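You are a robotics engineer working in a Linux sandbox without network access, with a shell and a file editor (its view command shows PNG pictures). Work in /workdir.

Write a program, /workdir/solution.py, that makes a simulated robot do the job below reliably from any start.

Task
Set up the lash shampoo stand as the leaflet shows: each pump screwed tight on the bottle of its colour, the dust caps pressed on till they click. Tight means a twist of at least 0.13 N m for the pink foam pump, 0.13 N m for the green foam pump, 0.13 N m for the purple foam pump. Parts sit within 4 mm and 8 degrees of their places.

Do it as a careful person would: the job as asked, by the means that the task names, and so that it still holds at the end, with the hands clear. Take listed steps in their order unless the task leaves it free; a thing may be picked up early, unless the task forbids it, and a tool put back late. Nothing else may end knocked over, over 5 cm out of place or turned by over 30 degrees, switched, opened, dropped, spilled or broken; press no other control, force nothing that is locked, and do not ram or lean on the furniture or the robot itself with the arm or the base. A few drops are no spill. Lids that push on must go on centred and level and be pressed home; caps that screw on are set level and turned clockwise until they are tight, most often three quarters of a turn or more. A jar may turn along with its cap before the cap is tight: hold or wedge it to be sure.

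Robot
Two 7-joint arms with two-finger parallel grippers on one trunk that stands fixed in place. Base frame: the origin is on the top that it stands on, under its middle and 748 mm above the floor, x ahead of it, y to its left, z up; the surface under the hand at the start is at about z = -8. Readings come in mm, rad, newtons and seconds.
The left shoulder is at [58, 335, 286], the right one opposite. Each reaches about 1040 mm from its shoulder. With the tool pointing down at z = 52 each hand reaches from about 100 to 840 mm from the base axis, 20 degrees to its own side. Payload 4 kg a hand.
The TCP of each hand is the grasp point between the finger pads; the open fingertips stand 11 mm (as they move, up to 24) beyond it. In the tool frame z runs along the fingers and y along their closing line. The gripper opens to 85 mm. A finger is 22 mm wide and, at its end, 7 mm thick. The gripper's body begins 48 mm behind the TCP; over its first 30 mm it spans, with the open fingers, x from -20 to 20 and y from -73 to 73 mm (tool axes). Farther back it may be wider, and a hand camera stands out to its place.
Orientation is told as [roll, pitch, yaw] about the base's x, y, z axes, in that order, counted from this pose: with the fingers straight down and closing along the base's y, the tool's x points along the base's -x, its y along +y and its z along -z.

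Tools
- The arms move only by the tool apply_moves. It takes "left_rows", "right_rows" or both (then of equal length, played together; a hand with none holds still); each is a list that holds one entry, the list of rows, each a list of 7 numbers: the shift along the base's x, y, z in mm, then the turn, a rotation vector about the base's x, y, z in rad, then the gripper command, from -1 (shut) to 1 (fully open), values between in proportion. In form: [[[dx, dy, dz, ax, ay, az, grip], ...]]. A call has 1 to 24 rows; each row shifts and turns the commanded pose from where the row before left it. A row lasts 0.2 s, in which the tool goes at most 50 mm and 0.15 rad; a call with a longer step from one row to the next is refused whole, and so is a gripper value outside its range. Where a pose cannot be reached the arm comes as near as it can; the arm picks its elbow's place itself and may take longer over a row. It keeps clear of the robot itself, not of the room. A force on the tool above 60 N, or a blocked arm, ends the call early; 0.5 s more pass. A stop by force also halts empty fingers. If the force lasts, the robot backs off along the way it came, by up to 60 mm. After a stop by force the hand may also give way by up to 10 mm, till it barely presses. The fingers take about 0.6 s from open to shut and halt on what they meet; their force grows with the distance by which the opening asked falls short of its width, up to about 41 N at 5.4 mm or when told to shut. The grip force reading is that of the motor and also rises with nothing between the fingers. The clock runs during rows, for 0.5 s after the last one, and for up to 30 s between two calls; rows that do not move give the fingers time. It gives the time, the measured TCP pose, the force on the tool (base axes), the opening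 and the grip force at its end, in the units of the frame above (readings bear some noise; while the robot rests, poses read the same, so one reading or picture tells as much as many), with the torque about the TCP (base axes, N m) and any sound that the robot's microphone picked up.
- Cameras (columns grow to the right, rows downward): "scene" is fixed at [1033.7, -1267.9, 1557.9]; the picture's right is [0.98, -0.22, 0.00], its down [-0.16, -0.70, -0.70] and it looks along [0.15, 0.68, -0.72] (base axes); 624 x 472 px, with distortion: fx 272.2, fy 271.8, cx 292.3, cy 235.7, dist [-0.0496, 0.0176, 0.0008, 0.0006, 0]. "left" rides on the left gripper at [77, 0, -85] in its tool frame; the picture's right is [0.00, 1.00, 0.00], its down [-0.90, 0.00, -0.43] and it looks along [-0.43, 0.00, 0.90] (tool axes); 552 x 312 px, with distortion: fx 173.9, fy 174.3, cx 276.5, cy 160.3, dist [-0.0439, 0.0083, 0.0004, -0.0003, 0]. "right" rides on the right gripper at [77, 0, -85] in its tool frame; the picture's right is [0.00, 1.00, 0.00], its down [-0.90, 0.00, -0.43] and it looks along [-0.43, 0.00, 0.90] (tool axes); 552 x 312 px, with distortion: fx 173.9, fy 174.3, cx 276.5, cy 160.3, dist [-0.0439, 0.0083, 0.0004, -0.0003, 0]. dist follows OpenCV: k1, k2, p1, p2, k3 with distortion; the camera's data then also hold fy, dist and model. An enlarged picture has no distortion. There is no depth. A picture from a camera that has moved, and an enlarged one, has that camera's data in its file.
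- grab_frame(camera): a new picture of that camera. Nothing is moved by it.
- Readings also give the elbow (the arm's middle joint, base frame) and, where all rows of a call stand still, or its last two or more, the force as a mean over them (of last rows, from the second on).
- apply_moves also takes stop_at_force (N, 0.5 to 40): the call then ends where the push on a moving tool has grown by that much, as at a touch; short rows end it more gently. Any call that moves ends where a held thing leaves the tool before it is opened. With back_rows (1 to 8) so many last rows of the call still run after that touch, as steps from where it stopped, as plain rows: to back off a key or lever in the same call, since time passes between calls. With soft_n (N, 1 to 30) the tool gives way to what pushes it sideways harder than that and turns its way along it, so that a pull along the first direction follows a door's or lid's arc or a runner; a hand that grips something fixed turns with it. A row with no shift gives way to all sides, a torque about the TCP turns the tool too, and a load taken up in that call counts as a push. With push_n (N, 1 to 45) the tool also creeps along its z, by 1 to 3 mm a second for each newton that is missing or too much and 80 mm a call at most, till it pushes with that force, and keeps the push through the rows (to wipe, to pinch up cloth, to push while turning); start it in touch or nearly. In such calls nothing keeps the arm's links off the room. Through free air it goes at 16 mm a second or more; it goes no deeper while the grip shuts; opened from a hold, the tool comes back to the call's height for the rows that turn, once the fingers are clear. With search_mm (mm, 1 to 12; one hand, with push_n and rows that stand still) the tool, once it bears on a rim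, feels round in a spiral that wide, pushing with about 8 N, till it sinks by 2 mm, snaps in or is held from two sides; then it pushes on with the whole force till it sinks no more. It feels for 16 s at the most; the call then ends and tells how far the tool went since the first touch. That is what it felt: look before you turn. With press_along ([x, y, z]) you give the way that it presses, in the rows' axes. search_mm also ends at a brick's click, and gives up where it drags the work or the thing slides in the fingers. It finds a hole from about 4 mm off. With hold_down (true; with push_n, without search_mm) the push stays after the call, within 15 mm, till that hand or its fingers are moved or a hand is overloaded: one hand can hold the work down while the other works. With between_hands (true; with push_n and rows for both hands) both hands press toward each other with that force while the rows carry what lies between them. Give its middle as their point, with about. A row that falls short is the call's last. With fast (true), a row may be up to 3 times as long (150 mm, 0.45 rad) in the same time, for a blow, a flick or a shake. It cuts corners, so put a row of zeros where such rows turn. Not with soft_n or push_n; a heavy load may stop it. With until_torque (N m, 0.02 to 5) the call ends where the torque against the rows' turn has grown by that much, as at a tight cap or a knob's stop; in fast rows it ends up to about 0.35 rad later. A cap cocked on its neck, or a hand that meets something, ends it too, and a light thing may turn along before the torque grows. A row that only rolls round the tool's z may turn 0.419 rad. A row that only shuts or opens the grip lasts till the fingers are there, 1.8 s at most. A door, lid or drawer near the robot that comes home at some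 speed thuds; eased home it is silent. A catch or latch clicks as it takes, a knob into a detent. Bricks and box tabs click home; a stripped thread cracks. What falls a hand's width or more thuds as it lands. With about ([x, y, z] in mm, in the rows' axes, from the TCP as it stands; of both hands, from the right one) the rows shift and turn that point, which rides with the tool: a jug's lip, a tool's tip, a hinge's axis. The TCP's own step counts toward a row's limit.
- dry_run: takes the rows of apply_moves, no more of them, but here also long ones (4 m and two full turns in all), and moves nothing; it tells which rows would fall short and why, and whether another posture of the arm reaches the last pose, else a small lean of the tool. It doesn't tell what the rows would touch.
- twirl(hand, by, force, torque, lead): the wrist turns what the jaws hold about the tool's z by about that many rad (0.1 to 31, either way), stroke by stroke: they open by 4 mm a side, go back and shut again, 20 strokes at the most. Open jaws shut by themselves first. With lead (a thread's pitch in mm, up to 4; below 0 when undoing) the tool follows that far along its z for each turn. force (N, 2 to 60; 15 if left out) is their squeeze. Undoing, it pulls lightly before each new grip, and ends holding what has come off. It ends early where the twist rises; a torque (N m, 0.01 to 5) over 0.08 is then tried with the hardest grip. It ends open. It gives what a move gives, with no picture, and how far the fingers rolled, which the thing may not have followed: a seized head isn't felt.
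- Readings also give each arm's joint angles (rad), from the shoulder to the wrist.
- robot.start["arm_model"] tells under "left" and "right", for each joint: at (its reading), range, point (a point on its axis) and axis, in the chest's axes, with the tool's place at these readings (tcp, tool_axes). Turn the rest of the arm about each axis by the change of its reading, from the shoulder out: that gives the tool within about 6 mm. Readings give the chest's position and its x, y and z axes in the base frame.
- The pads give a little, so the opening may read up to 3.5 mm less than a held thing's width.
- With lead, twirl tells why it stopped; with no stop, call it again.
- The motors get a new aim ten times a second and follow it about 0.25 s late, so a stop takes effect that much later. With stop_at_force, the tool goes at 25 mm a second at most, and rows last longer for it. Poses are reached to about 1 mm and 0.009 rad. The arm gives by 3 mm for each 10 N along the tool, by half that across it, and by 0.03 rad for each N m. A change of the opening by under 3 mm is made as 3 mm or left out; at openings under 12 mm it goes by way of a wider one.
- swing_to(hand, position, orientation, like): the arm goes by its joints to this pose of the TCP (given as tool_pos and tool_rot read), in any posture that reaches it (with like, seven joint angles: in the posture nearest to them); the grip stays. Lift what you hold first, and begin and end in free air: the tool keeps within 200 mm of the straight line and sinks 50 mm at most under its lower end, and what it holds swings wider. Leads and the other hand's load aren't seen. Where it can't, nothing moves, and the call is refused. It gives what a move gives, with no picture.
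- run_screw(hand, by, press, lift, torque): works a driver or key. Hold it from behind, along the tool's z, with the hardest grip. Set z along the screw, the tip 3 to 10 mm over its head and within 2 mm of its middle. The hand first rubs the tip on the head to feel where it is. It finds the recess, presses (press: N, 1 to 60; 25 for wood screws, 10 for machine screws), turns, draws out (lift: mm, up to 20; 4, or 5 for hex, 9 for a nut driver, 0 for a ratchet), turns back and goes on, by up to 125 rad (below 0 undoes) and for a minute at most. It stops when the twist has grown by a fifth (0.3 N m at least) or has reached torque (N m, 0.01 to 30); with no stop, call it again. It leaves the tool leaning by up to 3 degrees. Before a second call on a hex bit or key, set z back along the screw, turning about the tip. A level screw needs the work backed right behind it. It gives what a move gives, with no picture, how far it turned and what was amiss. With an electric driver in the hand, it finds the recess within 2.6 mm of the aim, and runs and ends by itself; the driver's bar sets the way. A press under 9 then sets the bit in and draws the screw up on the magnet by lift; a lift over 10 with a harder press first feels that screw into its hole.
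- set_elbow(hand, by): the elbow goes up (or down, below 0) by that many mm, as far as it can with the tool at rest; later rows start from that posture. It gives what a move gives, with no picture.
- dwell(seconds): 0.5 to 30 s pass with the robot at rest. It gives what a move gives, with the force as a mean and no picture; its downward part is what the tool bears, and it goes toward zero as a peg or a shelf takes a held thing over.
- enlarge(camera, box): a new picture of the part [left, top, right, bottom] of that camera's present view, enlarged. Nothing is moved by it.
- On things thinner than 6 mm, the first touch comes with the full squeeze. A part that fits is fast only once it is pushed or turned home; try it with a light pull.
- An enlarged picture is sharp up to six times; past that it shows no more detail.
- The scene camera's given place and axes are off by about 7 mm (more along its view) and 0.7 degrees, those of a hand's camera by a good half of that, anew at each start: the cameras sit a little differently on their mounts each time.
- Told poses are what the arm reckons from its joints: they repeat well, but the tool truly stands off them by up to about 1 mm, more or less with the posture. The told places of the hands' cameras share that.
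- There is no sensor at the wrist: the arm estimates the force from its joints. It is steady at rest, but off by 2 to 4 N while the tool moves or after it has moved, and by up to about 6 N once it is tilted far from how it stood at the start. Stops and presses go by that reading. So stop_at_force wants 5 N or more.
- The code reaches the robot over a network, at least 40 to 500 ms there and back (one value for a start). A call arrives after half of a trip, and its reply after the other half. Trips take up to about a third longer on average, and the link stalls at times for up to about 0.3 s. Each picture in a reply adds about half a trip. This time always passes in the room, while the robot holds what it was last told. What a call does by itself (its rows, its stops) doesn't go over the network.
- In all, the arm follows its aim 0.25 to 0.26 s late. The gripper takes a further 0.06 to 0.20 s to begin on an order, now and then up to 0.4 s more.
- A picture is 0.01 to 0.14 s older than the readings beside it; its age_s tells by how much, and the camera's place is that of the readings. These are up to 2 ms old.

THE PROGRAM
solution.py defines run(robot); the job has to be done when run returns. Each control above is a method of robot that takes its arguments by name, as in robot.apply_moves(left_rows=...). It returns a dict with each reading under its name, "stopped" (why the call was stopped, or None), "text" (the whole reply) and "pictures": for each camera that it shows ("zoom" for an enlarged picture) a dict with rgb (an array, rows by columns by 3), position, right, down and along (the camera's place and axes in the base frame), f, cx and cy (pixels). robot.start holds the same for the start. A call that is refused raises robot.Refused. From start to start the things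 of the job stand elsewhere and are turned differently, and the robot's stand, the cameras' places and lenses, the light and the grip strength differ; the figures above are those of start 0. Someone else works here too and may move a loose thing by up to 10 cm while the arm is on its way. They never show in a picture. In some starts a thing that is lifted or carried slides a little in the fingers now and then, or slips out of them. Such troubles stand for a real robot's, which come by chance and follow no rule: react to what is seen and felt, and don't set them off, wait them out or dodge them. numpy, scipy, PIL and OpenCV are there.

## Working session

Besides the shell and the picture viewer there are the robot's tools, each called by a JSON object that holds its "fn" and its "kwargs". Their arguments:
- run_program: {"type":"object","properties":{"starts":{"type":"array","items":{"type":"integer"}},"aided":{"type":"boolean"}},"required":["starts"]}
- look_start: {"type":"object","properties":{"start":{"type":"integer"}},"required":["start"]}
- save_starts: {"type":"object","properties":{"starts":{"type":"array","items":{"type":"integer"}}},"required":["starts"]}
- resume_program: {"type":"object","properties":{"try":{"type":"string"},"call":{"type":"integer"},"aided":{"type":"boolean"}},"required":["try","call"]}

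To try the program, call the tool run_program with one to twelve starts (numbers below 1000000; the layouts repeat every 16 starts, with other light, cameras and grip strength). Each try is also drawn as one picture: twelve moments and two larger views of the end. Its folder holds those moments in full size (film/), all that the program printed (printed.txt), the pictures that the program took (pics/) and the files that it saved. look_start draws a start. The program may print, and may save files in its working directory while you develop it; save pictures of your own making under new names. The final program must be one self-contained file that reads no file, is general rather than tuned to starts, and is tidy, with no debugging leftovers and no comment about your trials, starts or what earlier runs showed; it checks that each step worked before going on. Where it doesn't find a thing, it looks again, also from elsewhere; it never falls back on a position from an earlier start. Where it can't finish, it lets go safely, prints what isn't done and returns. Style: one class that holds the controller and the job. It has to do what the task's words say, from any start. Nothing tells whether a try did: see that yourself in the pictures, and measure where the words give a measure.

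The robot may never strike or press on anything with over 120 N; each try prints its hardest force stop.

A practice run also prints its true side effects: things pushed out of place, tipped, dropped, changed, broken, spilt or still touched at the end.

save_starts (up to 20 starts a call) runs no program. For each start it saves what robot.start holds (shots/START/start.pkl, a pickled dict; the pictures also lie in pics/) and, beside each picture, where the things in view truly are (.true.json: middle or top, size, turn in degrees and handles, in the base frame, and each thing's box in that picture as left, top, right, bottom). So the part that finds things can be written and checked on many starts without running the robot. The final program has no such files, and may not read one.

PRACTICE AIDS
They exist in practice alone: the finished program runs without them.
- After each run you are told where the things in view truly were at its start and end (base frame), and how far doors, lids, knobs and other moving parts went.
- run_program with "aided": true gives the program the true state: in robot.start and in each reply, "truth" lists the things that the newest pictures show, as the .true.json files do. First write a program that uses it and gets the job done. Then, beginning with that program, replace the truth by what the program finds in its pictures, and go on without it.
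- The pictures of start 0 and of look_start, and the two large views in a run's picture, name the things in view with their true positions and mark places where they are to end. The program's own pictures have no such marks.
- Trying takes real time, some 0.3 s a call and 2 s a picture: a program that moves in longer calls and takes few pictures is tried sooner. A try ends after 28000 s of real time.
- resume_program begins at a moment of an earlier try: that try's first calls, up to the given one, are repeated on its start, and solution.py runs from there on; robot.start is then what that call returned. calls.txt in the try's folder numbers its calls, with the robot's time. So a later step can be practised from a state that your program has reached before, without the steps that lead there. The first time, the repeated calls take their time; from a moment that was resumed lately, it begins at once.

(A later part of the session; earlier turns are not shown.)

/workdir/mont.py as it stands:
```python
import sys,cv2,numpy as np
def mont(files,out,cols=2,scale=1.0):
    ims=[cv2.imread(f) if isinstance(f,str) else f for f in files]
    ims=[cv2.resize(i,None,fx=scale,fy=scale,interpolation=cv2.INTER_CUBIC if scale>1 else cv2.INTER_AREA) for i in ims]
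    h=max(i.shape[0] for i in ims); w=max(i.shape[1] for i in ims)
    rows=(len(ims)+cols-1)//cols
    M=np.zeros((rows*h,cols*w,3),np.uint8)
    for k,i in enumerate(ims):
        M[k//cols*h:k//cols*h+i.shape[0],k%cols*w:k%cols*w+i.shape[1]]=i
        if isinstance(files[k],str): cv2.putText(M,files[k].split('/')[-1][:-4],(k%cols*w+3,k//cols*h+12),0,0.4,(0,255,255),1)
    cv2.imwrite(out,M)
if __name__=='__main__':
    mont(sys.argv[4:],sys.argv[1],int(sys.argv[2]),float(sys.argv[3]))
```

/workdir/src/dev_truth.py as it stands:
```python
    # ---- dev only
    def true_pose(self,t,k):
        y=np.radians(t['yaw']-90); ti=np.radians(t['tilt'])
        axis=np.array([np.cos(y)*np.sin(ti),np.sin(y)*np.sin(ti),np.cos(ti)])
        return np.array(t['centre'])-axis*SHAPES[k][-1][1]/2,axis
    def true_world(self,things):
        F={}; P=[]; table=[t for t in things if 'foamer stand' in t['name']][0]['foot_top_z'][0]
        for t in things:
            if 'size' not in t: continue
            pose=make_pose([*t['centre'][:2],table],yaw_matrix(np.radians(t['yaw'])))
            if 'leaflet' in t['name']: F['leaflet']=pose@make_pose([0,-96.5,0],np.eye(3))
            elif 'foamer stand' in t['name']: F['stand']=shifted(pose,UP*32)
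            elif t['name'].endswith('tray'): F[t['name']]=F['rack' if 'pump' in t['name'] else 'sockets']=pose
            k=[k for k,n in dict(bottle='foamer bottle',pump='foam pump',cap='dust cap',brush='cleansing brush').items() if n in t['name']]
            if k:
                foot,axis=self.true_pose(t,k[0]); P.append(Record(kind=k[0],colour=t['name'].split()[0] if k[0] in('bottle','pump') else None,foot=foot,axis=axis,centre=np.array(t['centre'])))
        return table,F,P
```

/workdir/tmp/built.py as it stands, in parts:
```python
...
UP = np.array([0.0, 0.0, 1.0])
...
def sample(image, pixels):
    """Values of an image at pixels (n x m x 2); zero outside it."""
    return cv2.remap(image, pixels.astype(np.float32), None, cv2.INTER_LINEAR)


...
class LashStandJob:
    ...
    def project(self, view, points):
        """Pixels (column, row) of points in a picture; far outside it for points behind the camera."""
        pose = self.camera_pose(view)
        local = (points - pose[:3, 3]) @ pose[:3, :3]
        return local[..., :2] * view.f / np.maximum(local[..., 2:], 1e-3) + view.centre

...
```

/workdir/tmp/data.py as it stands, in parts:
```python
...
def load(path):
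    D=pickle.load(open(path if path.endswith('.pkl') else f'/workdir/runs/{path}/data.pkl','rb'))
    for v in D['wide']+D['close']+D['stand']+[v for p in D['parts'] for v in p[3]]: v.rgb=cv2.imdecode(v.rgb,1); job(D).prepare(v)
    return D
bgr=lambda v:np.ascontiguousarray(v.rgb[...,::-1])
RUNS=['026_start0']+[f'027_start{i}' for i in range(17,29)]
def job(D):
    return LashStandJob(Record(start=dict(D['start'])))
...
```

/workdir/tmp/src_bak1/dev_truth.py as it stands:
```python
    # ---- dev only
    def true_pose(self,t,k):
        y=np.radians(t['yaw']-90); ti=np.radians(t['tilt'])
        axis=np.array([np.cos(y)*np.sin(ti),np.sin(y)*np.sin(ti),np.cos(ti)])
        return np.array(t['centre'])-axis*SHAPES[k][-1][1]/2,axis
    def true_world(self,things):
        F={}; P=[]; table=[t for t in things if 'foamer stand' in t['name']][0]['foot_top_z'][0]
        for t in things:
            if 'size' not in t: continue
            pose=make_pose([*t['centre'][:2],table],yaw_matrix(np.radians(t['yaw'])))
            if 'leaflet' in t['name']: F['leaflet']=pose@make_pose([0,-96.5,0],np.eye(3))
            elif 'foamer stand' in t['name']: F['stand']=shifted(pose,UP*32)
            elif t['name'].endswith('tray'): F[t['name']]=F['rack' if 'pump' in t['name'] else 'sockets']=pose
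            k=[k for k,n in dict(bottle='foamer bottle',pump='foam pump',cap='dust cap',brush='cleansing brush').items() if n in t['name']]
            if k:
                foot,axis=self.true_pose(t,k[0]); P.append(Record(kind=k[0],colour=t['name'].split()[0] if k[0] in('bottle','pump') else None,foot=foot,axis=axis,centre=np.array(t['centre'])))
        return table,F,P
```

```bash
cd /workdir; cat > tmp/t_b.py <<'E'
exec(open('/workdir/tmp/data.py').read())
ims=[]
C=pickle.load(open('/workdir/tmp/cal.pkl','rb'))
for r in RUNS:
    D=pickle.load(open(f'/workdir/runs/{r}/data.pkl','rb')); D['start']['pictures']={}; j=job(D); j.camera_error=C[r][0]; out=[]
    for kind,col,c,V in D['parts']:
        if kind=='brush':
            for v in V[:2]:
                v.rgb=cv2.imdecode(v.rgb,1)
                px=j.project(v,(np.array(c)+np.outer(np.array([38,50,66,88])-49,UP))[None])
                out.append((sample(v.rgb,px)[0].tolist(),int(np.percentile(v.rgb,50)),int(np.percentile(v.rgb,90))))
            if V: ims.append(bgr(V[0]))
    print(r,*out[:3],sep='\n   ')
mont(ims[::3][:9],'/workdir/tmp/m.png',3,.8)
E
python3 tmp/t_b.py
```

```text
026_start0
   ([[25, 25, 27], [51, 42, 23], [86, 69, 58], [106, 79, 68]], 84, 135)
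   ([[31, 30, 29], [51, 44, 29], [95, 76, 72], [118, 86, 75]], 95, 148)
   ([[29, 28, 26], [47, 39, 25], [79, 63, 59], [116, 85, 72]], 86, 122)
027_start17
   ([[54, 52, 42], [96, 83, 73], [118, 95, 80], [143, 113, 94]], 97, 143)
   ([[15, 15, 16], [14, 14, 17], [57, 49, 19], [85, 66, 53]], 82, 136)
   ([[56, 53, 42], [66, 54, 40], [116, 94, 80], [127, 99, 82]], 94, 137)
027_start18
   ([[28, 28, 25], [68, 55, 29], [66, 48, 14], [160, 118, 89]], 102, 179)
   ([[32, 33, 28], [62, 50, 23], [137, 111, 87], [145, 106, 79]], 103, 169)
   ([[36, 36, 32], [71, 57, 28], [160, 122, 87], [159, 115, 87]], 110, 190)
027_start19
   ([[26, 26, 31], [43, 36, 30], [60, 45, 21], [136, 101, 95]], 91, 142)
   ([[17, 17, 20], [16, 16, 19], [57, 44, 19], [92, 66, 62]], 90, 147)
   ([[67, 60, 56], [72, 61, 58], [135, 102, 99], [152, 114, 107]], 99, 152)
027_start20
   ([[23, 27, 21], [47, 44, 22], [80, 71, 54], [124, 99, 71]], 90, 166)
   ([[24, 26, 25], [60, 52, 22], [76, 60, 27], [133, 105, 77]], 95, 174)
   ([[58, 56, 40], [117, 101, 76], [124, 100, 75], [144, 115, 85]], 84, 143)
027_start21
   ([[50, 48, 39], [114, 101, 91], [110, 86, 77], [123, 96, 84]], 94, 128)
   ([[18, 22, 21], [49, 40, 27], [50, 39, 16], [102, 80, 68]], 87, 137)
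   ([[91, 81, 75], [100, 82, 74], [106, 85, 76], [130, 102, 88]], 91, 137)
027_start22
   ([[56, 54, 49], [71, 63, 52], [149, 114, 104], [161, 121, 106]], 103, 140)
   ([[20, 20, 22], [24, 25, 26], [73, 50, 19], [114, 83, 71]], 96, 160)
   ([[35, 38, 38], [64, 52, 33], [177, 135, 86], [139, 102, 86]], 100, 166)
027_start23
   ([[54, 47, 41], [100, 81, 67], [117, 88, 82], [128, 96, 86]], 94, 137)
   ([[18, 19, 22], [48, 40, 26], [50, 38, 19], [95, 73, 64]], 91, 147)
   ([[84, 66, 61], [88, 69, 62], [90, 67, 61], [133, 99, 89]], 93, 138)
027_start24
   ([[107, 99, 91], [103, 90, 79], [102, 86, 74], [106, 91, 76]], 84, 118)
   ([[12, 15, 16], [19, 21, 11], [71, 60, 22], [87, 74, 60]], 92, 124)
   ([[26, 29, 26], [46, 45, 29], [86, 77, 67], [123, 106, 90]], 97, 123)
027_start25
   ([[18, 19, 19], [46, 36, 12], [76, 53, 16], [114, 80, 64]], 90, 137)
   ([[17, 17, 19], [44, 34, 12], [81, 57, 39], [93, 65, 50]], 71, 111)
   ([[50, 45, 34], [57, 45, 33], [109, 80, 66], [120, 85, 68]], 87, 142)
027_start26
   ([[66, 59, 38], [68, 52, 31], [138, 100, 75], [151, 109, 78]], 99, 147)
   ([[19, 22, 19], [59, 47, 14], [107, 74, 27], [143, 100, 71]], 105, 162)
   ([[22, 23, 21], [60, 46, 15], [90, 60, 18], [136, 96, 70]], 98, 148)
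027_start27
   ([[52, 47, 38], [55, 46, 34], [121, 92, 87], [120, 87, 81]], 94, 155)
   ([[22, 22, 24], [22, 20, 24], [80, 57, 20], [116, 85, 76]], 101, 164)
   ([[50, 44, 35], [52, 38, 28], [89, 64, 58], [115, 84, 76]], 85, 135)
027_start28
   ([[24, 24, 25], [49, 40, 20], [193, 158, 100], [115, 83, 68]], 80, 134)
   ([[15, 14, 14], [15, 15, 16], [70, 51, 17], [99, 72, 57]], 81, 133)
   ([[22, 21, 22], [55, 44, 24], [56, 41, 12], [114, 81, 67]], 80, 140)
```

View /workdir/tmp/m.png

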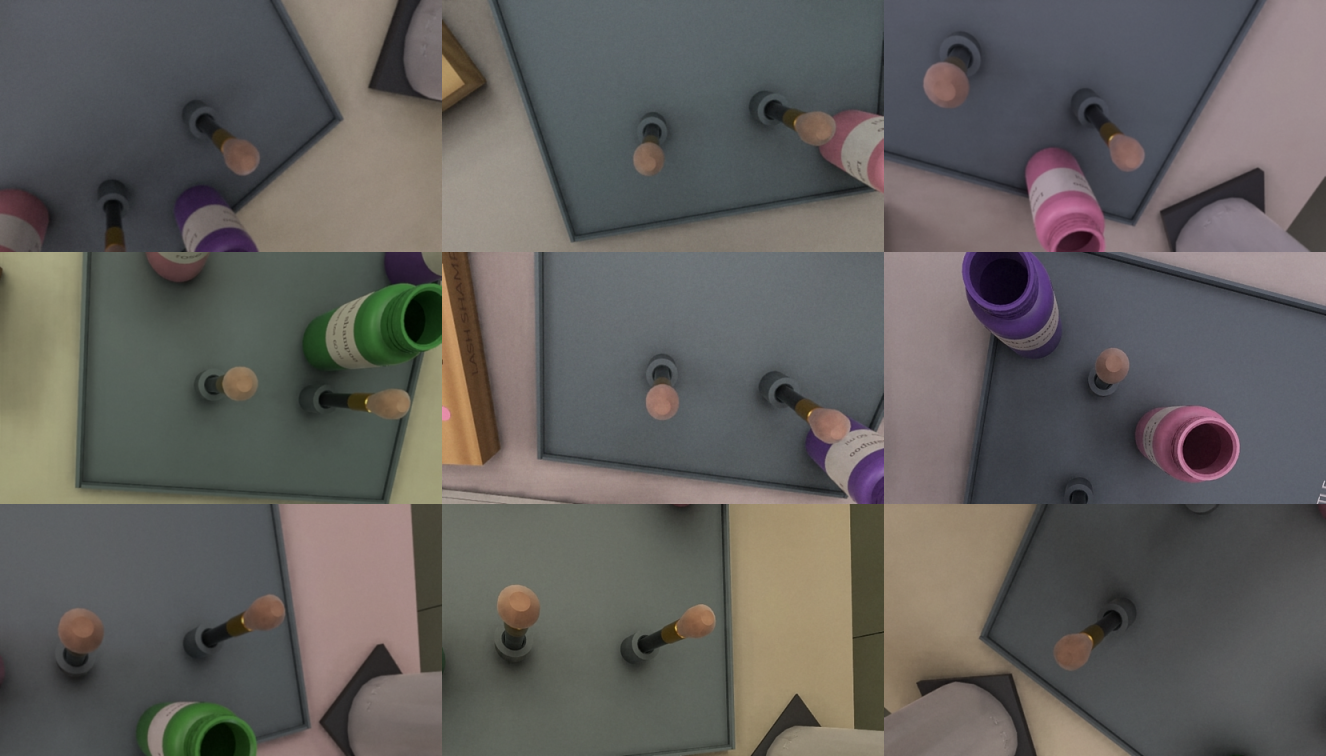

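{"fn": "run_program", "kwargs": {"starts": [48,49,50,51,52,53,54,55,56,57,58,59], "aided": true}}

```text
start 48: the program ran to its end; ended at 1089 s after 845 calls; force stops 0; side effects: none; picture: runs/030_start48/film.png
truly, at the start (base frame, mm): foamer stand middle [460.0, -53.0, 8.0], turned -64.0 degrees; pink foamer bottle middle [366.0, -166.0, 45.0], turned 146.0 degrees; green foamer bottle middle [418.0, -305.0, 45.0], turned 46.0 degrees; purple foamer bottle middle [239.0, -175.0, 45.0], turned -148.0 degrees; cleansing brush middle [252.0, -246.0, 47.0], turned 49.0 degrees; cleansing brush middle [305.0, -186.0, 47.0], turned 49.0 degrees; pink foam pump middle [751.0, 387.0, 10.0], turned 27.0 degrees; clear dust cap middle [645.0, 1.0, 9.0], turned 4.0 degrees; green foam pump middle [496.0, 371.0, 17.0], turned -2.0 degrees; clear dust cap middle [742.0, 120.0, 15.0], turned 68.0 degrees; purple foam pump middle [641.0, 204.0, 16.0], turned -23.0 degrees; clear dust cap middle [781.0, 159.0, 15.0], turned 126.0 degrees; bottle tray middle [324.0, -255.0, 7.0], turned 49.0 degrees; lash shampoo stand leaflet middle [253.0, 150.0, 124.0], turned 43.0 degrees; pump tray middle [673.0, 182.0, 33.0], turned 48.0 degrees; pink staff t-shirt middle [344.0, 597.0, 40.0], its own corners (two of the hem, then the upper outer ends) [[420.0, 541.0, 0.0], [324.0, 590.0, -2.0], [490.0, 640.0, 8.0], [356.0, 507.0, -2.0]], the middle of its top edge [283.0, 695.0, 1.0], 12% lying open
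truly, at the end (base frame, mm): foamer stand middle [461.0, -54.0, 8.0], turned -64.0 degrees; pink foamer bottle middle [443.0, 13.0, 47.0], turned 58.0 degrees; green foamer bottle middle [473.0, -49.0, 47.0], turned 53.0 degrees; purple foamer bottle middle [501.0, -110.0, 47.0], turned -153.0 degrees; cleansing brush middle [252.0, -247.0, 47.0], turned 49.0 degrees; cleansing brush middle [302.0, -188.0, 47.0], turned 50.0 degrees; pink foam pump middle [443.0, 13.0, 69.0], turned -139.0 degrees; clear dust cap middle [645.0, 1.0, 9.0], turned 4.0 degrees; green foam pump middle [390.0, -152.0, 23.0], turned 6.0 degrees; clear dust cap middle [742.0, 120.0, 15.0], turned 68.0 degrees; purple foam pump middle [279.0, -140.0, 16.0], turned -22.0 degrees; clear dust cap middle [781.0, 159.0, 15.0], turned 126.0 degrees; lash shampoo stand leaflet middle [250.0, 161.0, 124.0], turned 43.0 degrees; bottle tray middle [323.0, -256.0, 7.0], turned 49.0 degrees
truly, parts that move: blonde brow powder case lid turns from 0 (shut) to 105 (open) degrees: -0 at the start, -0 to -0 on the way, -0 at the end; rose blush compact lid turns from 0 (shut) to 105 (open) degrees: -0 at the start, -0 to -0 on the way, -0 at the end; nude eye palette lid turns from 0 (shut) to 105 (open) degrees: 105 at the start, 105 to 105 on the way, 105 at the end
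 12, 13, 14, 15, 16, 17, 18, 19, 20, 21, 22, 23, 24 (row 2: joint 6, 7 at its end (1 is at the shoulder); short by 13.0 mm and 0.052 rad; another posture of the arm reaches the last pose)
[840 1068s cpu120]    dry run refused left [330. 520. 360.] left hand would fall short: row 1, 2, 3, 4, 5, 6, 7, 8, 9, 10, 11, 12, 13, 14, 15, 16, 17, 18, 19, 20, 21, 22, 23, 24 (row 1: joint 6, 7 at its end (1 is at the shoulder); short by 11.0 mm and 0.0 rad; another posture of the arm reaches the last pose)
[841 1068s cpu120]    dry run refused left [330. 520. 360.] left hand would fall short: row 1, 2, 3, 4, 5, 6, 7, 8, 9, 10, 11, 12, 13, 14, 15, 16, 17, 18, 19, 20, 21, 22, 23, 24 (row 1: joint 6, 7 at its end (1 is at the shoulder); short by 11.0 mm and 0.0 rad; another posture of the arm reaches the last pose)
[841 1068s cpu120]    no way left [303.7 -61.4 317.5] [330. 520. 360.]
Setback: the left arm found no way out to its side.
[841 1068s cpu120] back_off
[841 1068s cpu120] == clear_hand left
[842 1068s cpu120]    dry run refused left [330. 520. 360.] left hand would fall short: row 2, 3, 4, 5, 6, 7, 8, 9, 10, 11, 12, 13, 14, 15, 16, 17, 18, 19, 20, 21, 22, 23, 24 (row 2: joint 6, 7 at its end (1 is at the shoulder); short by 9.0 mm and 0.052 rad; another posture of the arm reaches the last pose)
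[843 1068s cpu120]    dry run refused left [330. 520. 360.] left hand would fall short: row 2, 3, 4, 5, 6, 7, 8, 9, 10, 11, 12, 13, 14, 15, 16, 17, 18, 19, 20, 21, 22, 23, 24 (row 2: joint 6, 7 at its end (1 is at the shoulder); short by 13.0 mm and 0.052 rad; another posture of the arm reaches the last pose)
[844 1068s cpu120]    dry run refused left [330. 520. 360.] left hand would fall short: row 1, 2, 3, 4, 5, 6, 7, 8, 9, 10, 11, 12, 13, 14, 15, 16, 17, 18, 19, 20, 21, 22, 23, 24 (row 1: joint 6, 7 at its end (1 is at the shoulder); short by 11.0 mm and 0.0 rad; another posture of the arm reaches the last pose)
[845 1068s cpu120]    dry run refused left [330. 520. 360.] left hand would fall short: row 1, 2, 3, 4, 5, 6, 7, 8, 9, 10, 11, 12, 13, 14, 15, 16, 17, 18, 19, 20, 21, 22, 23, 24 (row 1: joint 6, 7 at its end (1 is at the shoulder); short by 11.0 mm and 0.0 rad; another posture of the arm reaches the last pose)
[845 1068s cpu120]    no way left [303.7 -61.4 317.5] [330. 520. 360.]
Setback: the left arm found no way out to its side.
[845 1068s cpu120] back_off
[845 1068s cpu120] == clear_hand right
Not done: green pump, purple pump, brush, brush, cap, cap, cap.

start 49: the program ran to its end; ended at 5161 s after 3034 calls; force stops 0; side effects: none; picture: runs/030_start49/film.png
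truly, at the start (base frame, mm): foamer stand middle [489.0, -35.0, 11.0], turned 59.0 degrees; pink foamer bottle middle [155.0, -199.0, 48.0], turned 99.0 degrees; green foamer bottle middle [265.0, -316.0, 48.0], turned 75.0 degrees; purple foamer bottle middle [377.0, -270.0, 48.0], turned 168.0 degrees; cleansing brush middle [221.0, -186.0, 50.0], turned 41.0 degrees; cleansing brush middle [282.0, -134.0, 50.0], turned 41.0 degrees; pink foam pump middle [771.0, 312.0, 20.0], turned 97.0 degrees; clear dust cap middle [676.0, 140.0, 18.0], turned -31.0 degrees; green foam pump middle [658.0, 258.0, 27.0], turned -83.0 degrees; clear dust cap middle [720.0, 98.0, 18.0], turned 145.0 degrees; purple foam pump middle [602.0, 108.0, 19.0], turned -54.0 degrees; clear dust cap middle [816.0, 165.0, 18.0], turned -150.0 degrees; lash shampoo stand leaflet middle [233.0, 162.0, 128.0], turned 41.0 degrees; bottle tray middle [291.0, -206.0, 10.0], turned 41.0 degrees; pump tray middle [695.0, 199.0, 36.0], turned 43.0 degrees
truly, at the end (base frame, mm): foamer stand middle [495.0, -28.0, 11.0], turned 53.0 degrees; pink foamer bottle middle [444.0, -73.0, 50.0], turned 11.0 degrees; green foamer bottle middle [485.0, -21.0, 50.0], turned 62.0 degrees; purple foamer bottle middle [526.0, 35.0, 50.0], turned 149.0 degrees; cleansing brush middle [221.0, -186.0, 50.0], turned 41.0 degrees; cleansing brush middle [282.0, -134.0, 50.0], turned 41.0 degrees; pink foam pump middle [444.0, -73.0, 72.0], turned -105.0 degrees; clear dust cap middle [676.0, 140.0, 18.0], turned -31.0 degrees; green foam pump middle [658.0, 258.0, 27.0], turned -83.0 degrees; clear dust cap middle [720.0, 98.0, 18.0], turned 145.0 degrees; purple foam pump middle [526.0, 35.0, 72.0], turned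 127.0 degrees; clear dust cap middle [816.0, 165.0, 18.0], turned -150.0 degrees; pink staff t-shirt middle [403.0, 641.0, 44.0], its own corners (two of the hem, then the upper outer ends) [[474.0, 579.0, 3.0], [382.0, 636.0, 1.0], [552.0, 672.0, 12.0], [408.0, 550.0, 1.0]], the middle of its top edge [351.0, 743.0, 5.0], 12% lying open; linen tub middle [414.0, 662.0, 37.0], turned 43.0 degrees
truly, parts that move: blonde brow powder case lid turns from 0 (shut) to 105 (open) degrees: -0 at the start, -0 to -0 on the way, -0 at the end; rose blush compact lid turns from 0 (shut) to 105 (open) degrees: -0 at the start, -0 to -0 on the way, -0 at the end; nude eye palette lid turns from 0 (shut) to 105 (open) degrees: 105 at the start, 105 to 105 on the way, 105 at the end
y 23.0 mm and 0.035 rad; another posture of the arm reaches the last pose)
[3018 5130s cpu454]     dry run refused left [660.4 224.3 143.7] left hand would fall short: row 21, 22, 23, 24 (row 21: joint 1, 6 at its end (1 is at the shoulder); short by 5.0 mm and 0.0 rad; another posture of the arm reaches the last pose)
[3018 5130s cpu454]     no way left [330.  519.6 360.4] [660.4 224.3 143.7]
[3019 5130s cpu454]     dry run refused left [640.2 214.7 137.1] left hand would fall short: row 16, 17 (row 16: joint 1, 6 at its end (1 is at the shoulder); short by 20.0 mm and 0.035 rad; another posture of the arm reaches the last pose)
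[3020 5130s cpu454]     dry run refused left [640.2 214.7 137.1] left hand would fall short: row 22, 23, 24 (row 22: joint 1, 6 at its end (1 is at the shoulder); short by 35.0 mm and 0.07 rad; another posture of the arm reaches the last pose)
[3020 5130s cpu454]     no way left [330.  519.6 360.4] [640.2 214.7 137.1]
[3021 5130s cpu454]     dry run refused left [634.3 187.1 118.2] left hand would fall short: row 18, 19, 20 (row 18: joint 1, 6 at its end (1 is at the shoulder); short by 5.0 mm and 0.017 rad; another posture of the arm reaches the last pose)
[3022 5130s cpu454]     dry run refused left [634.3 187.1 118.2] left hand would fall short: row 21, 22, 23, 24 (row 21: joint 1, 6 at its end (1 is at the shoulder); short by 26.0 mm and 0.087 rad; another posture of the arm reaches the last pose)
[3022 5130s cpu454]     no way left [330.  519.6 360.4] [634.3 187.1 118.2]
[3023 5130s cpu454]     dry run refused left [683.3 221.  141.4] left hand would fall short: row 16, 17, 18 (row 16: joint 1, 6 at its end (1 is at the shoulder); short by 12.0 mm and 0.017 rad; another posture of the arm reaches the last pose)
[3024 5130s cpu454]     dry run refused left [683.3 221.  141.4] left hand would fall short: row 22, 23, 24 (row 22: joint 1, 6 at its end (1 is at the shoulder); short by 61.0 mm and 0.087 rad; another posture of the arm reaches the last pose)
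[3024 5130s cpu454]     no way left [330.  519.6 360.4] [683.3 221.  141.4]
[3030 5146s cpu454]  recognise green pump 4.0 [3027, 3030] True 0.48 col 1.00 [664.9 267.5  23.5] moved [-1.4 -0.2  2.5] err [ 0.6  0.4 -0.3] tilt 106/106 yaw -83.0
[3030 5146s cpu456] nudge green pump
Setback: found no way to grip the green pump.
[3030 5146s cpu457] back_off
[3031 5152s cpu457] == clear_hand left
[3034 5161s cpu457] == clear_hand right
Not done: green pump, brush, brush, cap, cap, cap.

start 50: the program ran to its end; ended at 5102 s after 3107 calls; force stops 0; side effects: none; picture: runs/030_start50/film.png
truly, at the start (base frame, mm): foamer stand middle [495.0, -71.0, 10.0], turned -39.0 degrees; pink foamer bottle middle [345.0, -245.0, 47.0], turned -162.0 degrees; green foamer bottle middle [206.0, -334.0, 47.0], turned 145.0 degrees; purple foamer bottle middle [428.0, -294.0, 47.0], turned 52.0 degrees; cleansing brush middle [226.0, -291.0, 49.0], turned 45.0 degrees; cleansing brush middle [283.0, -234.0, 49.0], turned 45.0 degrees; pink foam pump middle [698.0, 315.0, 12.0], turned 93.0 degrees; clear dust cap middle [702.0, -31.0, 17.0], turned -81.0 degrees; green foam pump middle [605.0, 181.0, 18.0], turned -36.0 degrees; clear dust cap middle [754.0, 49.0, 17.0], turned 45.0 degrees; purple foam pump middle [619.0, 32.0, 18.0], turned 44.0 degrees; clear dust cap middle [833.0, 55.0, 17.0], turned 142.0 degrees; lash shampoo stand leaflet middle [298.0, 104.0, 126.0], turned 45.0 degrees; bottle tray middle [297.0, -305.0, 9.0], turned 45.0 degrees; pump tray middle [712.0, 92.0, 35.0], turned 45.0 degrees
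truly, at the end (base frame, mm): foamer stand middle [515.0, -67.0, 10.0], turned -44.0 degrees; pink foamer bottle middle [473.0, -12.0, 49.0], turned 122.0 degrees; green foamer bottle middle [522.0, -59.0, 49.0], turned 158.0 degrees; purple foamer bottle middle [572.0, -106.0, 49.0], turned 49.0 degrees; cleansing brush middle [226.0, -291.0, 49.0], turned 45.0 degrees; cleansing brush middle [283.0, -234.0, 49.0], turned 45.0 degrees; pink foam pump middle [473.0, -12.0, 71.0], turned 57.0 degrees; clear dust cap middle [702.0, -31.0, 17.0], turned -81.0 degrees; green foam pump middle [522.0, -59.0, 71.0], turned 24.0 degrees; clear dust cap middle [754.0, 49.0, 17.0], turned 45.0 degrees; purple foam pump middle [572.0, -106.0, 71.0], turned 98.0 degrees; clear dust cap middle [833.0, 55.0, 17.0], turned 142.0 degrees; pink staff t-shirt middle [422.0, 557.0, 42.0], its own corners (two of the hem, then the upper outer ends) [[492.0, 495.0, 2.0], [401.0, 552.0, 0.0], [571.0, 588.0, 10.0], [426.0, 466.0, 0.0]], the middle of its top edge [369.0, 659.0, 3.0], 12% lying open; linen tub middle [433.0, 579.0, 36.0], turned 43.0 degrees; bottle tray middle [297.0, -305.0, 9.0], turned 45.0 degrees
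truly, parts that move: blonde brow powder case lid turns from 0 (shut) to 105 (open) degrees: -0 at the start, -0 to -0 on the way, -0 at the end; rose blush compact lid turns from 0 (shut) to 105 (open) degrees: 17.2 at the start, 17.2 to 17.2 on the way, 17.2 at the end
.4 43.3
[2930 4814s cpu148]  jaws 0.0 28.4 44.3
[2933 4825s cpu148]  stroke right [4.7 1. ] z [523.  -59.4 127.5] w 29.3 [0.3] mean 0.300
[2937 4833s cpu148]  jaws 0.0 26.0 43.9
[2940 4837s cpu148]  jaws 0.0 29.3 43.8
[2950 4853s cpu148]  stroke right [2. 8.] z [522.4 -58.2 126.8] w 29.3 [0.33, 0.14, 0.12, 0.19, -0.02, -0.13, -0.06, 0.18] mean 0.094
[2956 4861s cpu148]  jaws 0.0 20.4 43.9
[2961 4868s cpu148]  jaws 0.0 29.3 43.6
[2971 4880s cpu148]  stroke right [2. 8.] z [523.4 -59.1 125.8] w 29.3 [0.12, 0.08, 0.24, 0.29, 0.08, 0.0, 0.2, 0.16] mean 0.146
[2977 4889s cpu148]  jaws 0.0 27.2 43.9
[2982 4895s cpu148]  jaws 0.0 29.5 44.4
[2992 4907s cpu148]  stroke right [2. 8.] z [523.7 -58.2 124.1] w 29.5 [0.31, -0.05, 0.16, -0.02, 0.05, 0.08, 0.11, 0.2] mean 0.105
Setback: the green pump did not come tight.
[2995 4913s cpu148] back_off
[2996 4915s cpu149] == install pink pump
[2996 4915s cpu149] locate pink pump
[3003 4930s cpu149]  recognise pink pump 4.0 [2999, 3003] True 0.25 col 1.00 [473.9 -13.1  82.7] moved [ 1.4  0.3 -3.2] err [ 0.9 -0.1  0.2] tilt 0/0 yaw 125.0
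[3003 4930s cpu149] screw pink pump
[3008 4942s cpu149]  stand moved 1.3 score 0.49 err [-0.3 -0.2 -1. ] tilt 0/0 yaw -43.0
[3014 4951s cpu149]  jaws 0.0 26.7 43.9
[3019 4956s cpu149]  jaws 0.0 29.5 43.5
[3022 4968s cpu149]  stroke right [4.7 1. ] z [474.9 -12.  124.8] w 29.5 [0.19] mean 0.190
[3028 4978s cpu149]  jaws 0.0 29.3 43.7
[3031 4989s cpu149]  stroke right [4.7 1. ] z [474.1 -12.1 126.8] w 29.3 [0.26] mean 0.260
[3037 5000s cpu149]  jaws 0.0 27.2 43.4
[3042 5005s cpu149]  jaws 0.0 29.3 43.8
[3045 5016s cpu149]  stroke right [4.7 1. ] z [474.6 -11.9 125.7] w 29.3 [0.27] mean 0.270
[3051 5026s cpu149]  jaws 0.0 27.2 43.5
[3054 5031s cpu149]  jaws 0.0 29.3 44.0
[3064 5043s cpu149]  stroke right [2. 8.] z [474.2 -11.8 124.3] w 29.3 [0.05, 0.16, 0.09, 0.12, 0.22, 0.33, 0.17, 0.29] mean 0.179
[3070 5051s cpu149]  jaws 0.0 29.3 44.0
[3080 5063s cpu149]  stroke right [2. 8.] z [474.9 -11.9 125.7] w 29.3 [0.19, 0.08, 0.16, 0.31, 0.07, 0.12, 0.09, 0.15] mean 0.146
[3086 5072s cpu150]  jaws 0.0 27.2 44.3
[3091 5078s cpu150]  jaws 0.0 29.5 43.9
[3101 5090s cpu150]  stroke right [2. 8.] z [474.1 -11.8 124.7] w 29.5 [0.17, 0.27, 0.16, 0.1, 0.21, -0.02, 0.14, 0.15] mean 0.148
Setback: the pink pump did not come tight.
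[3104 5096s cpu150] back_off
[3105 5098s cpu150] == clear_hand left
[3105 5098s cpu150] == clear_hand right
Not done: pink pump, green pump, purple pump, brush, brush, cap, cap, cap.

start 51: the program ran to its end; ended at 5632 s after 4706 calls; force stops 0; side effects: none; picture: runs/030_start51/film.png
truly, at the start (base frame, mm): foamer stand middle [446.0, 0.0, 7.0], turned -107.0 degrees; pink foamer bottle middle [197.0, -209.0, 45.0], turned 83.0 degrees; green foamer bottle middle [367.0, -289.0, 45.0], turned 144.0 degrees; purple foamer bottle middle [330.0, -402.0, 45.0], turned -145.0 degrees; cleansing brush middle [236.0, -250.0, 46.0], turned 45.0 degrees; cleansing brush middle [292.0, -193.0, 46.0], turned 45.0 degrees; pink foam pump middle [736.0, 315.0, 10.0], turned 79.0 degrees; clear dust cap middle [683.0, 63.0, 14.0], turned -33.0 degrees; green foam pump middle [642.0, 166.0, 16.0], turned -111.0 degrees; clear dust cap middle [743.0, 162.0, 14.0], turned -13.0 degrees; purple foam pump middle [510.0, 211.0, 16.0], turned 7.0 degrees; clear dust cap middle [756.0, 220.0, 14.0], turned 52.0 degrees; lash shampoo stand leaflet middle [281.0, 132.0, 124.0], turned 52.0 degrees; bottle tray middle [306.0, -264.0, 6.0], turned 45.0 degrees; pump tray middle [664.0, 200.0, 32.0], turned 52.0 degrees
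truly, at the end (base frame, mm): foamer stand middle [449.0, -1.0, 7.0], turned -107.0 degrees; pink foamer bottle middle [481.0, 60.0, 47.0], turned 65.0 degrees; green foamer bottle middle [460.0, -4.0, 47.0], turned 118.0 degrees; purple foamer bottle middle [439.0, -70.0, 47.0], turned 162.0 degrees; cleansing brush middle [236.0, -250.0, 46.0], turned 45.0 degrees; cleansing brush middle [292.0, -193.0, 46.0], turned 45.0 degrees; pink foam pump middle [481.0, 60.0, 69.0], turned -111.0 degrees; clear dust cap middle [460.0, -4.0, 114.0], turned -31.0 degrees; green foam pump middle [460.0, -4.0, 69.0], turned 67.0 degrees; clear dust cap middle [680.0, 119.0, 14.0], turned 125.0 degrees; purple foam pump middle [439.0, -70.0, 69.0], turned 90.0 degrees; clear dust cap middle [481.0, 60.0, 114.0], turned 32.0 degrees; pink staff t-shirt middle [337.0, 592.0, 40.0], its own corners (two of the hem, then the upper outer ends) [[415.0, 539.0, 0.0], [316.0, 584.0, -2.0], [480.0, 641.0, 8.0], [353.0, 502.0, -3.0]], the middle of its top edge [271.0, 687.0, 1.0], 12% lying open; linen tub middle [344.0, 615.0, 34.0], turned 51.0 degrees; bottle tray middle [306.0, -264.0, 6.0], turned 45.0 degrees
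truly, parts that move: blonde brow powder case lid turns from 0 (shut) to 105 (open) degrees: -0 at the start, -0 to -0 on the way, -0 at the end; rose blush compact lid turns from 0 (shut) to 105 (open) degrees: -0 at the start, -0 to -0 on the way, -0 at the end; nude eye palette lid turns from 0 (shut) to 105 (open) degrees: 100.9 at the start, 100.9 to 100.9 on the way, 100.9 at the end
(row 2: joint 1 at its end (1 is at the shoulder); short by 7.0 mm and 0.0 rad; another posture of the arm reaches the last pose)
[4690 5586s cpu255]     dry run refused left [439.6 -69.8 127.8] left hand would fall short: row 3, 4, 5, 6, 7, 8, 9, 10, 11, 12, 13, 14, 15, 16, 17, 18, 19, 20, 21, 22, 23, 24 (row 3: joint 1 at its end (1 is at the shoulder); short by 11.0 mm and 0.0 rad; another posture of the arm reaches the last pose)
[4690 5586s cpu255]     no way left [679.9 119.4  73.7] [439.6 -69.8 170.8]
[4691 5586s cpu255]     dry run refused left [439.6 -69.9 127.8] left hand would fall short: row 2, 3, 4, 9, 11, 12, 13, 14, 15, 16, 17, 18, 19, 20 (row 2: joint 1 at its end (1 is at the shoulder); short by 10.0 mm and 0.0 rad; another posture of the arm reaches the last pose)
[4692 5586s cpu255]     dry run refused left [439.6 -69.9 127.8] left hand would fall short: row 2, 3, 4, 5, 10, 11, 12, 13, 14, 15, 16, 17, 18, 19, 20 (row 2: joint 1 at its end (1 is at the shoulder); short by 8.0 mm and 0.0 rad; another posture of the arm reaches the last pose)
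[4693 5586s cpu255]     dry run refused left [439.6 -69.9 127.8] left hand would fall short: row 2, 3, 4, 5, 6, 7, 8, 9, 10, 11, 12, 13, 14, 15, 16, 17, 18, 19, 20, 21, 22, 23, 24 (row 2: joint 1 at its end (1 is at the shoulder); short by 7.0 mm and 0.0 rad; another posture of the arm reaches the last pose)
[4694 5586s cpu255]     dry run refused left [439.6 -69.9 127.8] left hand would fall short: row 3, 4, 5, 6, 7, 8, 9, 10, 11, 12, 13, 14, 15, 16, 17, 18, 19, 20, 21, 22, 23, 24 (row 3: joint 1 at its end (1 is at the shoulder); short by 11.0 mm and 0.0 rad; another posture of the arm reaches the last pose)
[4694 5586s cpu255]     no way left [679.9 119.4  73.7] [439.6 -69.9 170.8]
[4694 5586s cpu255] set_down left
[4697 5613s cpu256]  hold slid 0.4 scores 0.27 0.27 w 34.7 err [-0.3  0.4 -0.2] tilt 0/1 yaw 125.0
[4699 5617s cpu256]     ! ['stopped in row 4 (left hand): F'] [679.8, 120.1, 28.1] [-2.1, 1.0, 1.8]
[4700 5619s cpu256]     ! ['stopped in row 1 (left hand): F'] [679.7, 119.6, 28.0] [-2.2, 0.1, 1.6]
[4700 5619s cpu256]  let_go left
Setback: the cap does not sit in its place.
[4703 5624s cpu256] back_off
[4704 5626s cpu256]     ! ['left hand out of reach, approached as far as the arm can: row 4 (row 4: joint 1 at its end (1 is at the shoulder)'] [680.3, 121.7, 122.1] [-1.3, 0.9, -1.5]
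[4704 5626s cpu256] == clear_hand left
[4706 5631s cpu256] == clear_hand right
Not done: brush, brush, cap.

start 52: the simulator could not run this start; take another

start 53: the program did not end by itself; ended at 70 s after 136 calls; force stops 0; side effects: none; picture: runs/030_start53/film.png
truly, at the start (base frame, mm): foamer stand middle [592.0, 127.0, 14.0], turned -92.0 degrees; pink foamer bottle middle [561.0, -91.0, 51.0], turned 90.0 degrees; green foamer bottle middle [638.0, -258.0, 51.0], turned -104.0 degrees; purple foamer bottle middle [553.0, -270.0, 51.0], turned -80.0 degrees; cleansing brush middle [489.0, -204.0, 53.0], turned 83.0 degrees; cleansing brush middle [499.0, -124.0, 53.0], turned 83.0 degrees; pink foam pump middle [601.0, 374.0, 22.0], turned 85.0 degrees; clear dust cap middle [652.0, 335.0, 21.0], turned 75.0 degrees; green foam pump middle [621.0, 444.0, 22.0], turned 135.0 degrees; clear dust cap middle [707.0, 344.0, 21.0], turned -110.0 degrees; purple foam pump middle [487.0, 473.0, 22.0], turned 18.0 degrees; clear dust cap middle [742.0, 457.0, 21.0], turned 113.0 degrees; lash shampoo stand leaflet middle [289.0, 92.0, 131.0], turned 88.0 degrees; pump tray middle [612.0, 420.0, 39.0], turned 75.0 degrees; bottle tray middle [553.0, -171.0, 13.0], turned 83.0 degrees
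truly, at the end (base frame, mm): foamer stand middle [592.0, 127.0, 14.0], turned -92.0 degrees; pink foamer bottle middle [561.0, -91.0, 51.0], turned 90.0 degrees; green foamer bottle middle [638.0, -258.0, 51.0], turned -104.0 degrees; purple foamer bottle middle [553.0, -270.0, 51.0], turned -80.0 degrees; cleansing brush middle [489.0, -204.0, 53.0], turned 83.0 degrees; cleansing brush middle [499.0, -124.0, 53.0], turned 83.0 degrees; pink foam pump middle [601.0, 374.0, 22.0], turned 85.0 degrees; clear dust cap middle [652.0, 335.0, 21.0], turned 75.0 degrees; green foam pump middle [621.0, 444.0, 22.0], turned 135.0 degrees; clear dust cap middle [707.0, 344.0, 21.0], turned -110.0 degrees; purple foam pump middle [487.0, 473.0, 22.0], turned 18.0 degrees; clear dust cap middle [742.0, 457.0, 21.0], turned 113.0 degrees; lash shampoo stand leaflet middle [289.0, 92.0, 131.0], turned 88.0 degrees; pink staff t-shirt middle [88.0, 550.0, 47.0], its own corners (two of the hem, then the upper outer ends) [[182.0, 548.0, 6.0], [76.0, 532.0, 4.0], [181.0, 670.0, 15.0], [151.0, 483.0, 4.0]], the middle of its top edge [-19.0, 593.0, 8.0], 12% lying open; linen tub middle [82.0, 573.0, 40.0], turned 84.0 degrees; bottle tray middle [553.0, -171.0, 13.0], turned 83.0 degrees
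truly, parts that move: blonde brow powder case lid turns from 0 (shut) to 105 (open) degrees: -0 at the start, -0 to -0 on the way, -0 at the end; rose blush compact lid turns from 0 (shut) to 105 (open) degrees: -0 at the start, -0 to -0 on the way, -0 at the end; nude eye palette lid turns from 0 (shut) to 105 (open) degrees: 99.1 at the start, 99.1 to 99.1 on the way, 99.1 at the end
[0 0s cpu0] == get_bearings
[2 2s cpu0] survey_table

start 54: the simulator could not run this start; take another

start 55: the program ran to its end; ended at 2414 s after 2507 calls; force stops 0; side effects: none; picture: runs/030_start55/film.png
truly, at the start (base frame, mm): foamer stand middle [606.0, 344.0, 12.0], turned -165.0 degrees; pink foamer bottle middle [627.0, 55.0, 50.0], turned 38.0 degrees; green foamer bottle middle [606.0, -57.0, 50.0], turned -9.0 degrees; purple foamer bottle middle [525.0, 112.0, 50.0], turned -58.0 degrees; cleansing brush middle [574.0, 5.0, 51.0], turned 87.0 degrees; cleansing brush middle [578.0, 85.0, 51.0], turned 87.0 degrees; pink foam pump middle [414.0, 669.0, 28.0], turned 17.0 degrees; clear dust cap middle [591.0, 564.0, 19.0], turned 57.0 degrees; green foam pump middle [530.0, 626.0, 21.0], turned -168.0 degrees; clear dust cap middle [647.0, 639.0, 19.0], turned 75.0 degrees; purple foam pump middle [527.0, 443.0, 22.0], turned -80.0 degrees; clear dust cap middle [585.0, 645.0, 19.0], turned 4.0 degrees; lash shampoo stand leaflet middle [292.0, 184.0, 129.0], turned 100.0 degrees; pump tray middle [561.0, 624.0, 37.0], turned 98.0 degrees; bottle tray middle [636.0, 42.0, 11.0], turned 87.0 degrees
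truly, at the end (base frame, mm): foamer stand middle [605.0, 343.0, 12.0], turned -164.0 degrees; pink foamer bottle middle [675.0, 350.0, 52.0], turned 39.0 degrees; green foamer bottle middle [609.0, 331.0, 52.0], turned -23.0 degrees; purple foamer bottle middle [543.0, 312.0, 52.0], turned -58.0 degrees; cleansing brush middle [574.0, 5.0, 51.0], turned 87.0 degrees; cleansing brush middle [578.0, 85.0, 51.0], turned 87.0 degrees; pink foam pump middle [414.0, 669.0, 28.0], turned 17.0 degrees; clear dust cap middle [591.0, 564.0, 19.0], turned 57.0 degrees; green foam pump middle [530.0, 626.0, 21.0], turned -168.0 degrees; clear dust cap middle [647.0, 639.0, 19.0], turned 75.0 degrees; purple foam pump middle [543.0, 312.0, 78.0], turned -26.0 degrees; clear dust cap middle [585.0, 645.0, 19.0], turned 4.0 degrees; pump tray middle [561.0, 624.0, 37.0], turned 98.0 degrees; lash shampoo stand leaflet middle [360.0, 165.0, 135.0], turned 117.0 degrees
truly, parts that move: rose blush compact lid turns from 0 (shut) to 105 (open) degrees: -0 at the start, -0 to -0 on the way, -0 at the end; blonde brow powder case lid turns from 0 (shut) to 105 (open) degrees: -0 at the start, -0 to -0 on the way, -0 at the end; nude eye palette lid turns from 0 (shut) to 105 (open) degrees: 99.1 at the start, 99.1 to 99.1 on the way, 99.1 at the end
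ure of the arm reaches the last pose)
[2496 2399s cpu189]     dry run refused left [560.6 343.1 215.6] left hand would fall short: row 6, 8, 10, 12 (row 6: joint 6, 7 at its end (1 is at the shoulder); short by 11.0 mm and 0.017 rad; another posture of the arm reaches the last pose)
[2497 2399s cpu189]     dry run refused left [560.6 343.1 215.6] left hand would fall short: row 8, 9, 10, 11 (row 8: joint 6, 7 at its end (1 is at the shoulder); short by 21.0 mm and 0.017 rad; another posture of the arm reaches the last pose)
[2498 2399s cpu189]     dry run refused left [560.6 343.1 215.6] left hand would fall short: row 6, 8, 10, 12 (row 6: joint 6, 7 at its end (1 is at the shoulder); short by 21.0 mm and 0.017 rad; another posture of the arm reaches the last pose)
[2498 2399s cpu189]     no way left [574.4 643.1 185.9] [560.6 343.1 215.6]
[2499 2399s cpu189]     dry run refused left [537.7 347.1 215.6] left hand would fall short: row 2, 3, 4, 5, 6, 7, 8, 9, 10, 11 (row 2: joint 6, 7 at its end (1 is at the shoulder); short by 8.0 mm and 0.017 rad; another posture of the arm reaches the last pose)
[2500 2399s cpu189]     dry run refused left [537.7 347.1 215.6] left hand would fall short: row 2, 3, 4, 5, 6, 7, 8, 9, 10, 11, 12 (row 2: joint 6, 7 at its end (1 is at the shoulder); short by 6.0 mm and 0.017 rad; another posture of the arm reaches the last pose)
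[2501 2399s cpu189]     dry run refused left [537.7 347.1 215.6] left hand would fall short: row 2, 3, 4, 5, 6, 7, 8, 9, 10, 11 (row 2: joint 6, 7 at its end (1 is at the shoulder); short by 15.0 mm and 0.035 rad; another posture of the arm reaches the last pose)
[2502 2399s cpu189]     dry run refused left [537.7 347.1 215.6] left hand would fall short: row 2, 3, 4, 5, 6, 7, 8, 9, 10, 11, 12 (row 2: joint 6, 7 at its end (1 is at the shoulder); short by 14.0 mm and 0.035 rad; another posture of the arm reaches the last pose)
[2502 2399s cpu189]     no way left [574.4 643.1 185.9] [537.7 347.1 215.6]
[2504 2407s cpu189]     ! ['stopped in row 4 (left hand): the arm was blocked (upper arm on something outside)'] [575.3, 599.5, 190.8] [-1.4, 1.7, -0.2]
Setback: the left arm was stopped on its way: stopped in row 4 (left hand): the arm was blocked (upper arm on something outside); the commanded pose is now the measured one.
[2504 2407s cpu189] back_off
[2505 2410s cpu189] == clear_hand left
[2507 2413s cpu189] == clear_hand right
Not done: pink pump, green pump, purple pump, brush, brush, cap, cap, cap.

start 56: the program ran to its end; ended at 3875 s after 2245 calls; force stops 0; side effects: none; picture: runs/030_start56/film.png
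truly, at the start (base frame, mm): foamer stand middle [434.0, 20.0, 8.0], turned 105.0 degrees; pink foamer bottle middle [305.0, -201.0, 45.0], turned 36.0 degrees; green foamer bottle middle [142.0, -154.0, 45.0], turned 24.0 degrees; purple foamer bottle middle [289.0, -328.0, 45.0], turned 51.0 degrees; cleansing brush middle [173.0, -201.0, 47.0], turned 51.0 degrees; cleansing brush middle [222.0, -138.0, 47.0], turned 51.0 degrees; pink foam pump middle [620.0, 289.0, 15.0], turned -29.0 degrees; clear dust cap middle [624.0, 125.0, 15.0], turned 61.0 degrees; green foam pump middle [657.0, 250.0, 15.0], turned -10.0 degrees; clear dust cap middle [622.0, 24.0, 9.0], turned 139.0 degrees; purple foam pump middle [781.0, 145.0, 23.0], turned 177.0 degrees; clear dust cap middle [736.0, 171.0, 15.0], turned -17.0 degrees; pink staff t-shirt middle [324.0, 651.0, 40.0], its own corners (two of the hem, then the upper outer ends) [[398.0, 592.0, 0.0], [303.0, 645.0, -2.0], [472.0, 689.0, 8.0], [333.0, 560.0, -2.0]], the middle of its top edge [267.0, 751.0, 1.0], 12% lying open; linen tub middle [334.0, 673.0, 34.0], turned 46.0 degrees; bottle tray middle [245.0, -207.0, 7.0], turned 51.0 degrees; blonde brow powder case lid middle [801.0, 668.0, 124.0], turned to -0.0 degrees (shut 0.0, open 105.0)
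truly, at the end (base frame, mm): foamer stand middle [447.0, 22.0, 8.0], turned 99.0 degrees; pink foamer bottle middle [445.0, -47.0, 47.0], turned 31.0 degrees; green foamer bottle middle [435.0, 20.0, 47.0], turned -22.0 degrees; purple foamer bottle middle [423.0, 88.0, 47.0], turned 43.0 degrees; cleansing brush middle [173.0, -201.0, 47.0], turned 51.0 degrees; cleansing brush middle [222.0, -138.0, 47.0], turned 51.0 degrees; pink foam pump middle [620.0, 289.0, 16.0], turned -34.0 degrees; clear dust cap middle [624.0, 125.0, 15.0], turned 61.0 degrees; green foam pump middle [435.0, 20.0, 69.0], turned -119.0 degrees; clear dust cap middle [622.0, 24.0, 9.0], turned 139.0 degrees; purple foam pump middle [423.0, 88.0, 69.0], turned -80.0 degrees; clear dust cap middle [736.0, 171.0, 15.0], turned -17.0 degrees; pink staff t-shirt middle [324.0, 651.0, 40.0], its own corners (two of the hem, then the upper outer ends) [[398.0, 592.0, 0.0], [303.0, 645.0, -2.0], [472.0, 689.0, 8.0], [333.0, 560.0, -2.0]], the middle of its top edge [267.0, 751.0, 1.0], 12% lying open; linen tub middle [334.0, 673.0, 34.0], turned 46.0 degrees; lash shampoo stand leaflet middle [261.0, 206.0, 124.0], turned 44.0 degrees
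truly, parts that move: blonde brow powder case lid turns from 0 (shut) to 105 (open) degrees: -0 at the start, -0 to -0 on the way, -0 at the end; rose blush compact lid turns from 0 (shut) to 105 (open) degrees: 13.5 at the start, 13.5 to 13.5 on the way, 13.5 at the end; nude eye palette lid turns from 0 (shut) to 105 (open) degrees: 95.5 at the start, 95.5 to 95.5 on the way, 95.5 at the end
z [434.7  19.6 125.3] w 28.8 [0.44, 0.43, 0.45, 0.27, 0.36, 0.41, 0.41, 0.28] mean 0.381
[2095 3617s cpu158]  jaws 0.0 20.4 59.0
[2100 3624s cpu158]  jaws 0.0 28.8 60.0
[2110 3638s cpu158]  stroke left [2. 8.] z [433.   20.1 124.5] w 28.8 [0.42, 0.32, 0.54, 0.42, 0.33, 0.41, 0.3, 0.47] mean 0.401
[2116 3647s cpu159]  jaws 0.0 27.3 59.4
[2126 3660s cpu159]  stroke left [2. 8.] z [434.4  20.2 125.9] w 27.3 [0.43, 0.39, 0.34, 0.33, 0.35, 0.46, 0.37, 0.36] mean 0.379
Setback: the green pump did not come tight.
[2129 3666s cpu159] back_off
[2130 3668s cpu160] == install pink pump
[2130 3668s cpu160] locate pink pump
[2137 3683s cpu160]  recognise pink pump 4.0 [2133, 2137] True 0.41 col 1.00 [627.  298.3  16.3] moved [-0.1  0.  -0.1] err [ 0.5 -0.2  0.5] tilt 91/90 yaw -34.0
[2137 3683s cpu162] nudge pink pump
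Setback: found no way to grip the pink pump.
[2137 3683s cpu163] back_off
[2138 3689s cpu164] == install green pump
[2138 3689s cpu164] locate green pump
[2144 3697s cpu165]  recognise green pump 4.0 [2141, 2144] True 0.33 col 1.00 [434.4  20.3  80.6] moved [ 1.5 -0.  -4.1] err [0.4 0.3 0.1] tilt 0/0 yaw -47.0
[2144 3697s cpu165] screw green pump
[2148 3705s cpu165]  stand moved 1.2 score 0.43 err [-0.4 -0.  -0.2] tilt 0/0 yaw 99.0
[2154 3714s cpu165]  jaws 0.0 20.4 60.2
[2159 3720s cpu165]  jaws 0.0 29.1 60.0
[2162 3731s cpu165]  stroke left [4.7 1. ] z [434.6  20.5 124.3] w 29.1 [0.48] mean 0.480
[2168 3743s cpu165]  jaws 0.0 29.1 59.5
[2171 3754s cpu165]  stroke left [4.7 1. ] z [435.4  19.8 124.8] w 28.8 [0.43] mean 0.430
[2177 3766s cpu165]  jaws 0.0 27.9 59.3
[2180 3777s cpu165]  stroke left [4.7 1. ] z [434.9  19.5 126.2] w 27.3 [0.32] mean 0.320
[2186 3788s cpu165]  jaws 0.0 20.4 59.2
[2191 3794s cpu165]  jaws 0.0 27.9 59.9
[2201 3808s cpu165]  stroke left [2. 8.] z [434.9  19.7 125.6] w 27.9 [0.36, 0.29, 0.28, 0.37, 0.36, 0.45, 0.34, 0.34] mean 0.349
[2207 3817s cpu165]  jaws 0.0 20.4 59.9
[2212 3823s cpu165]  jaws 0.0 29.1 59.6
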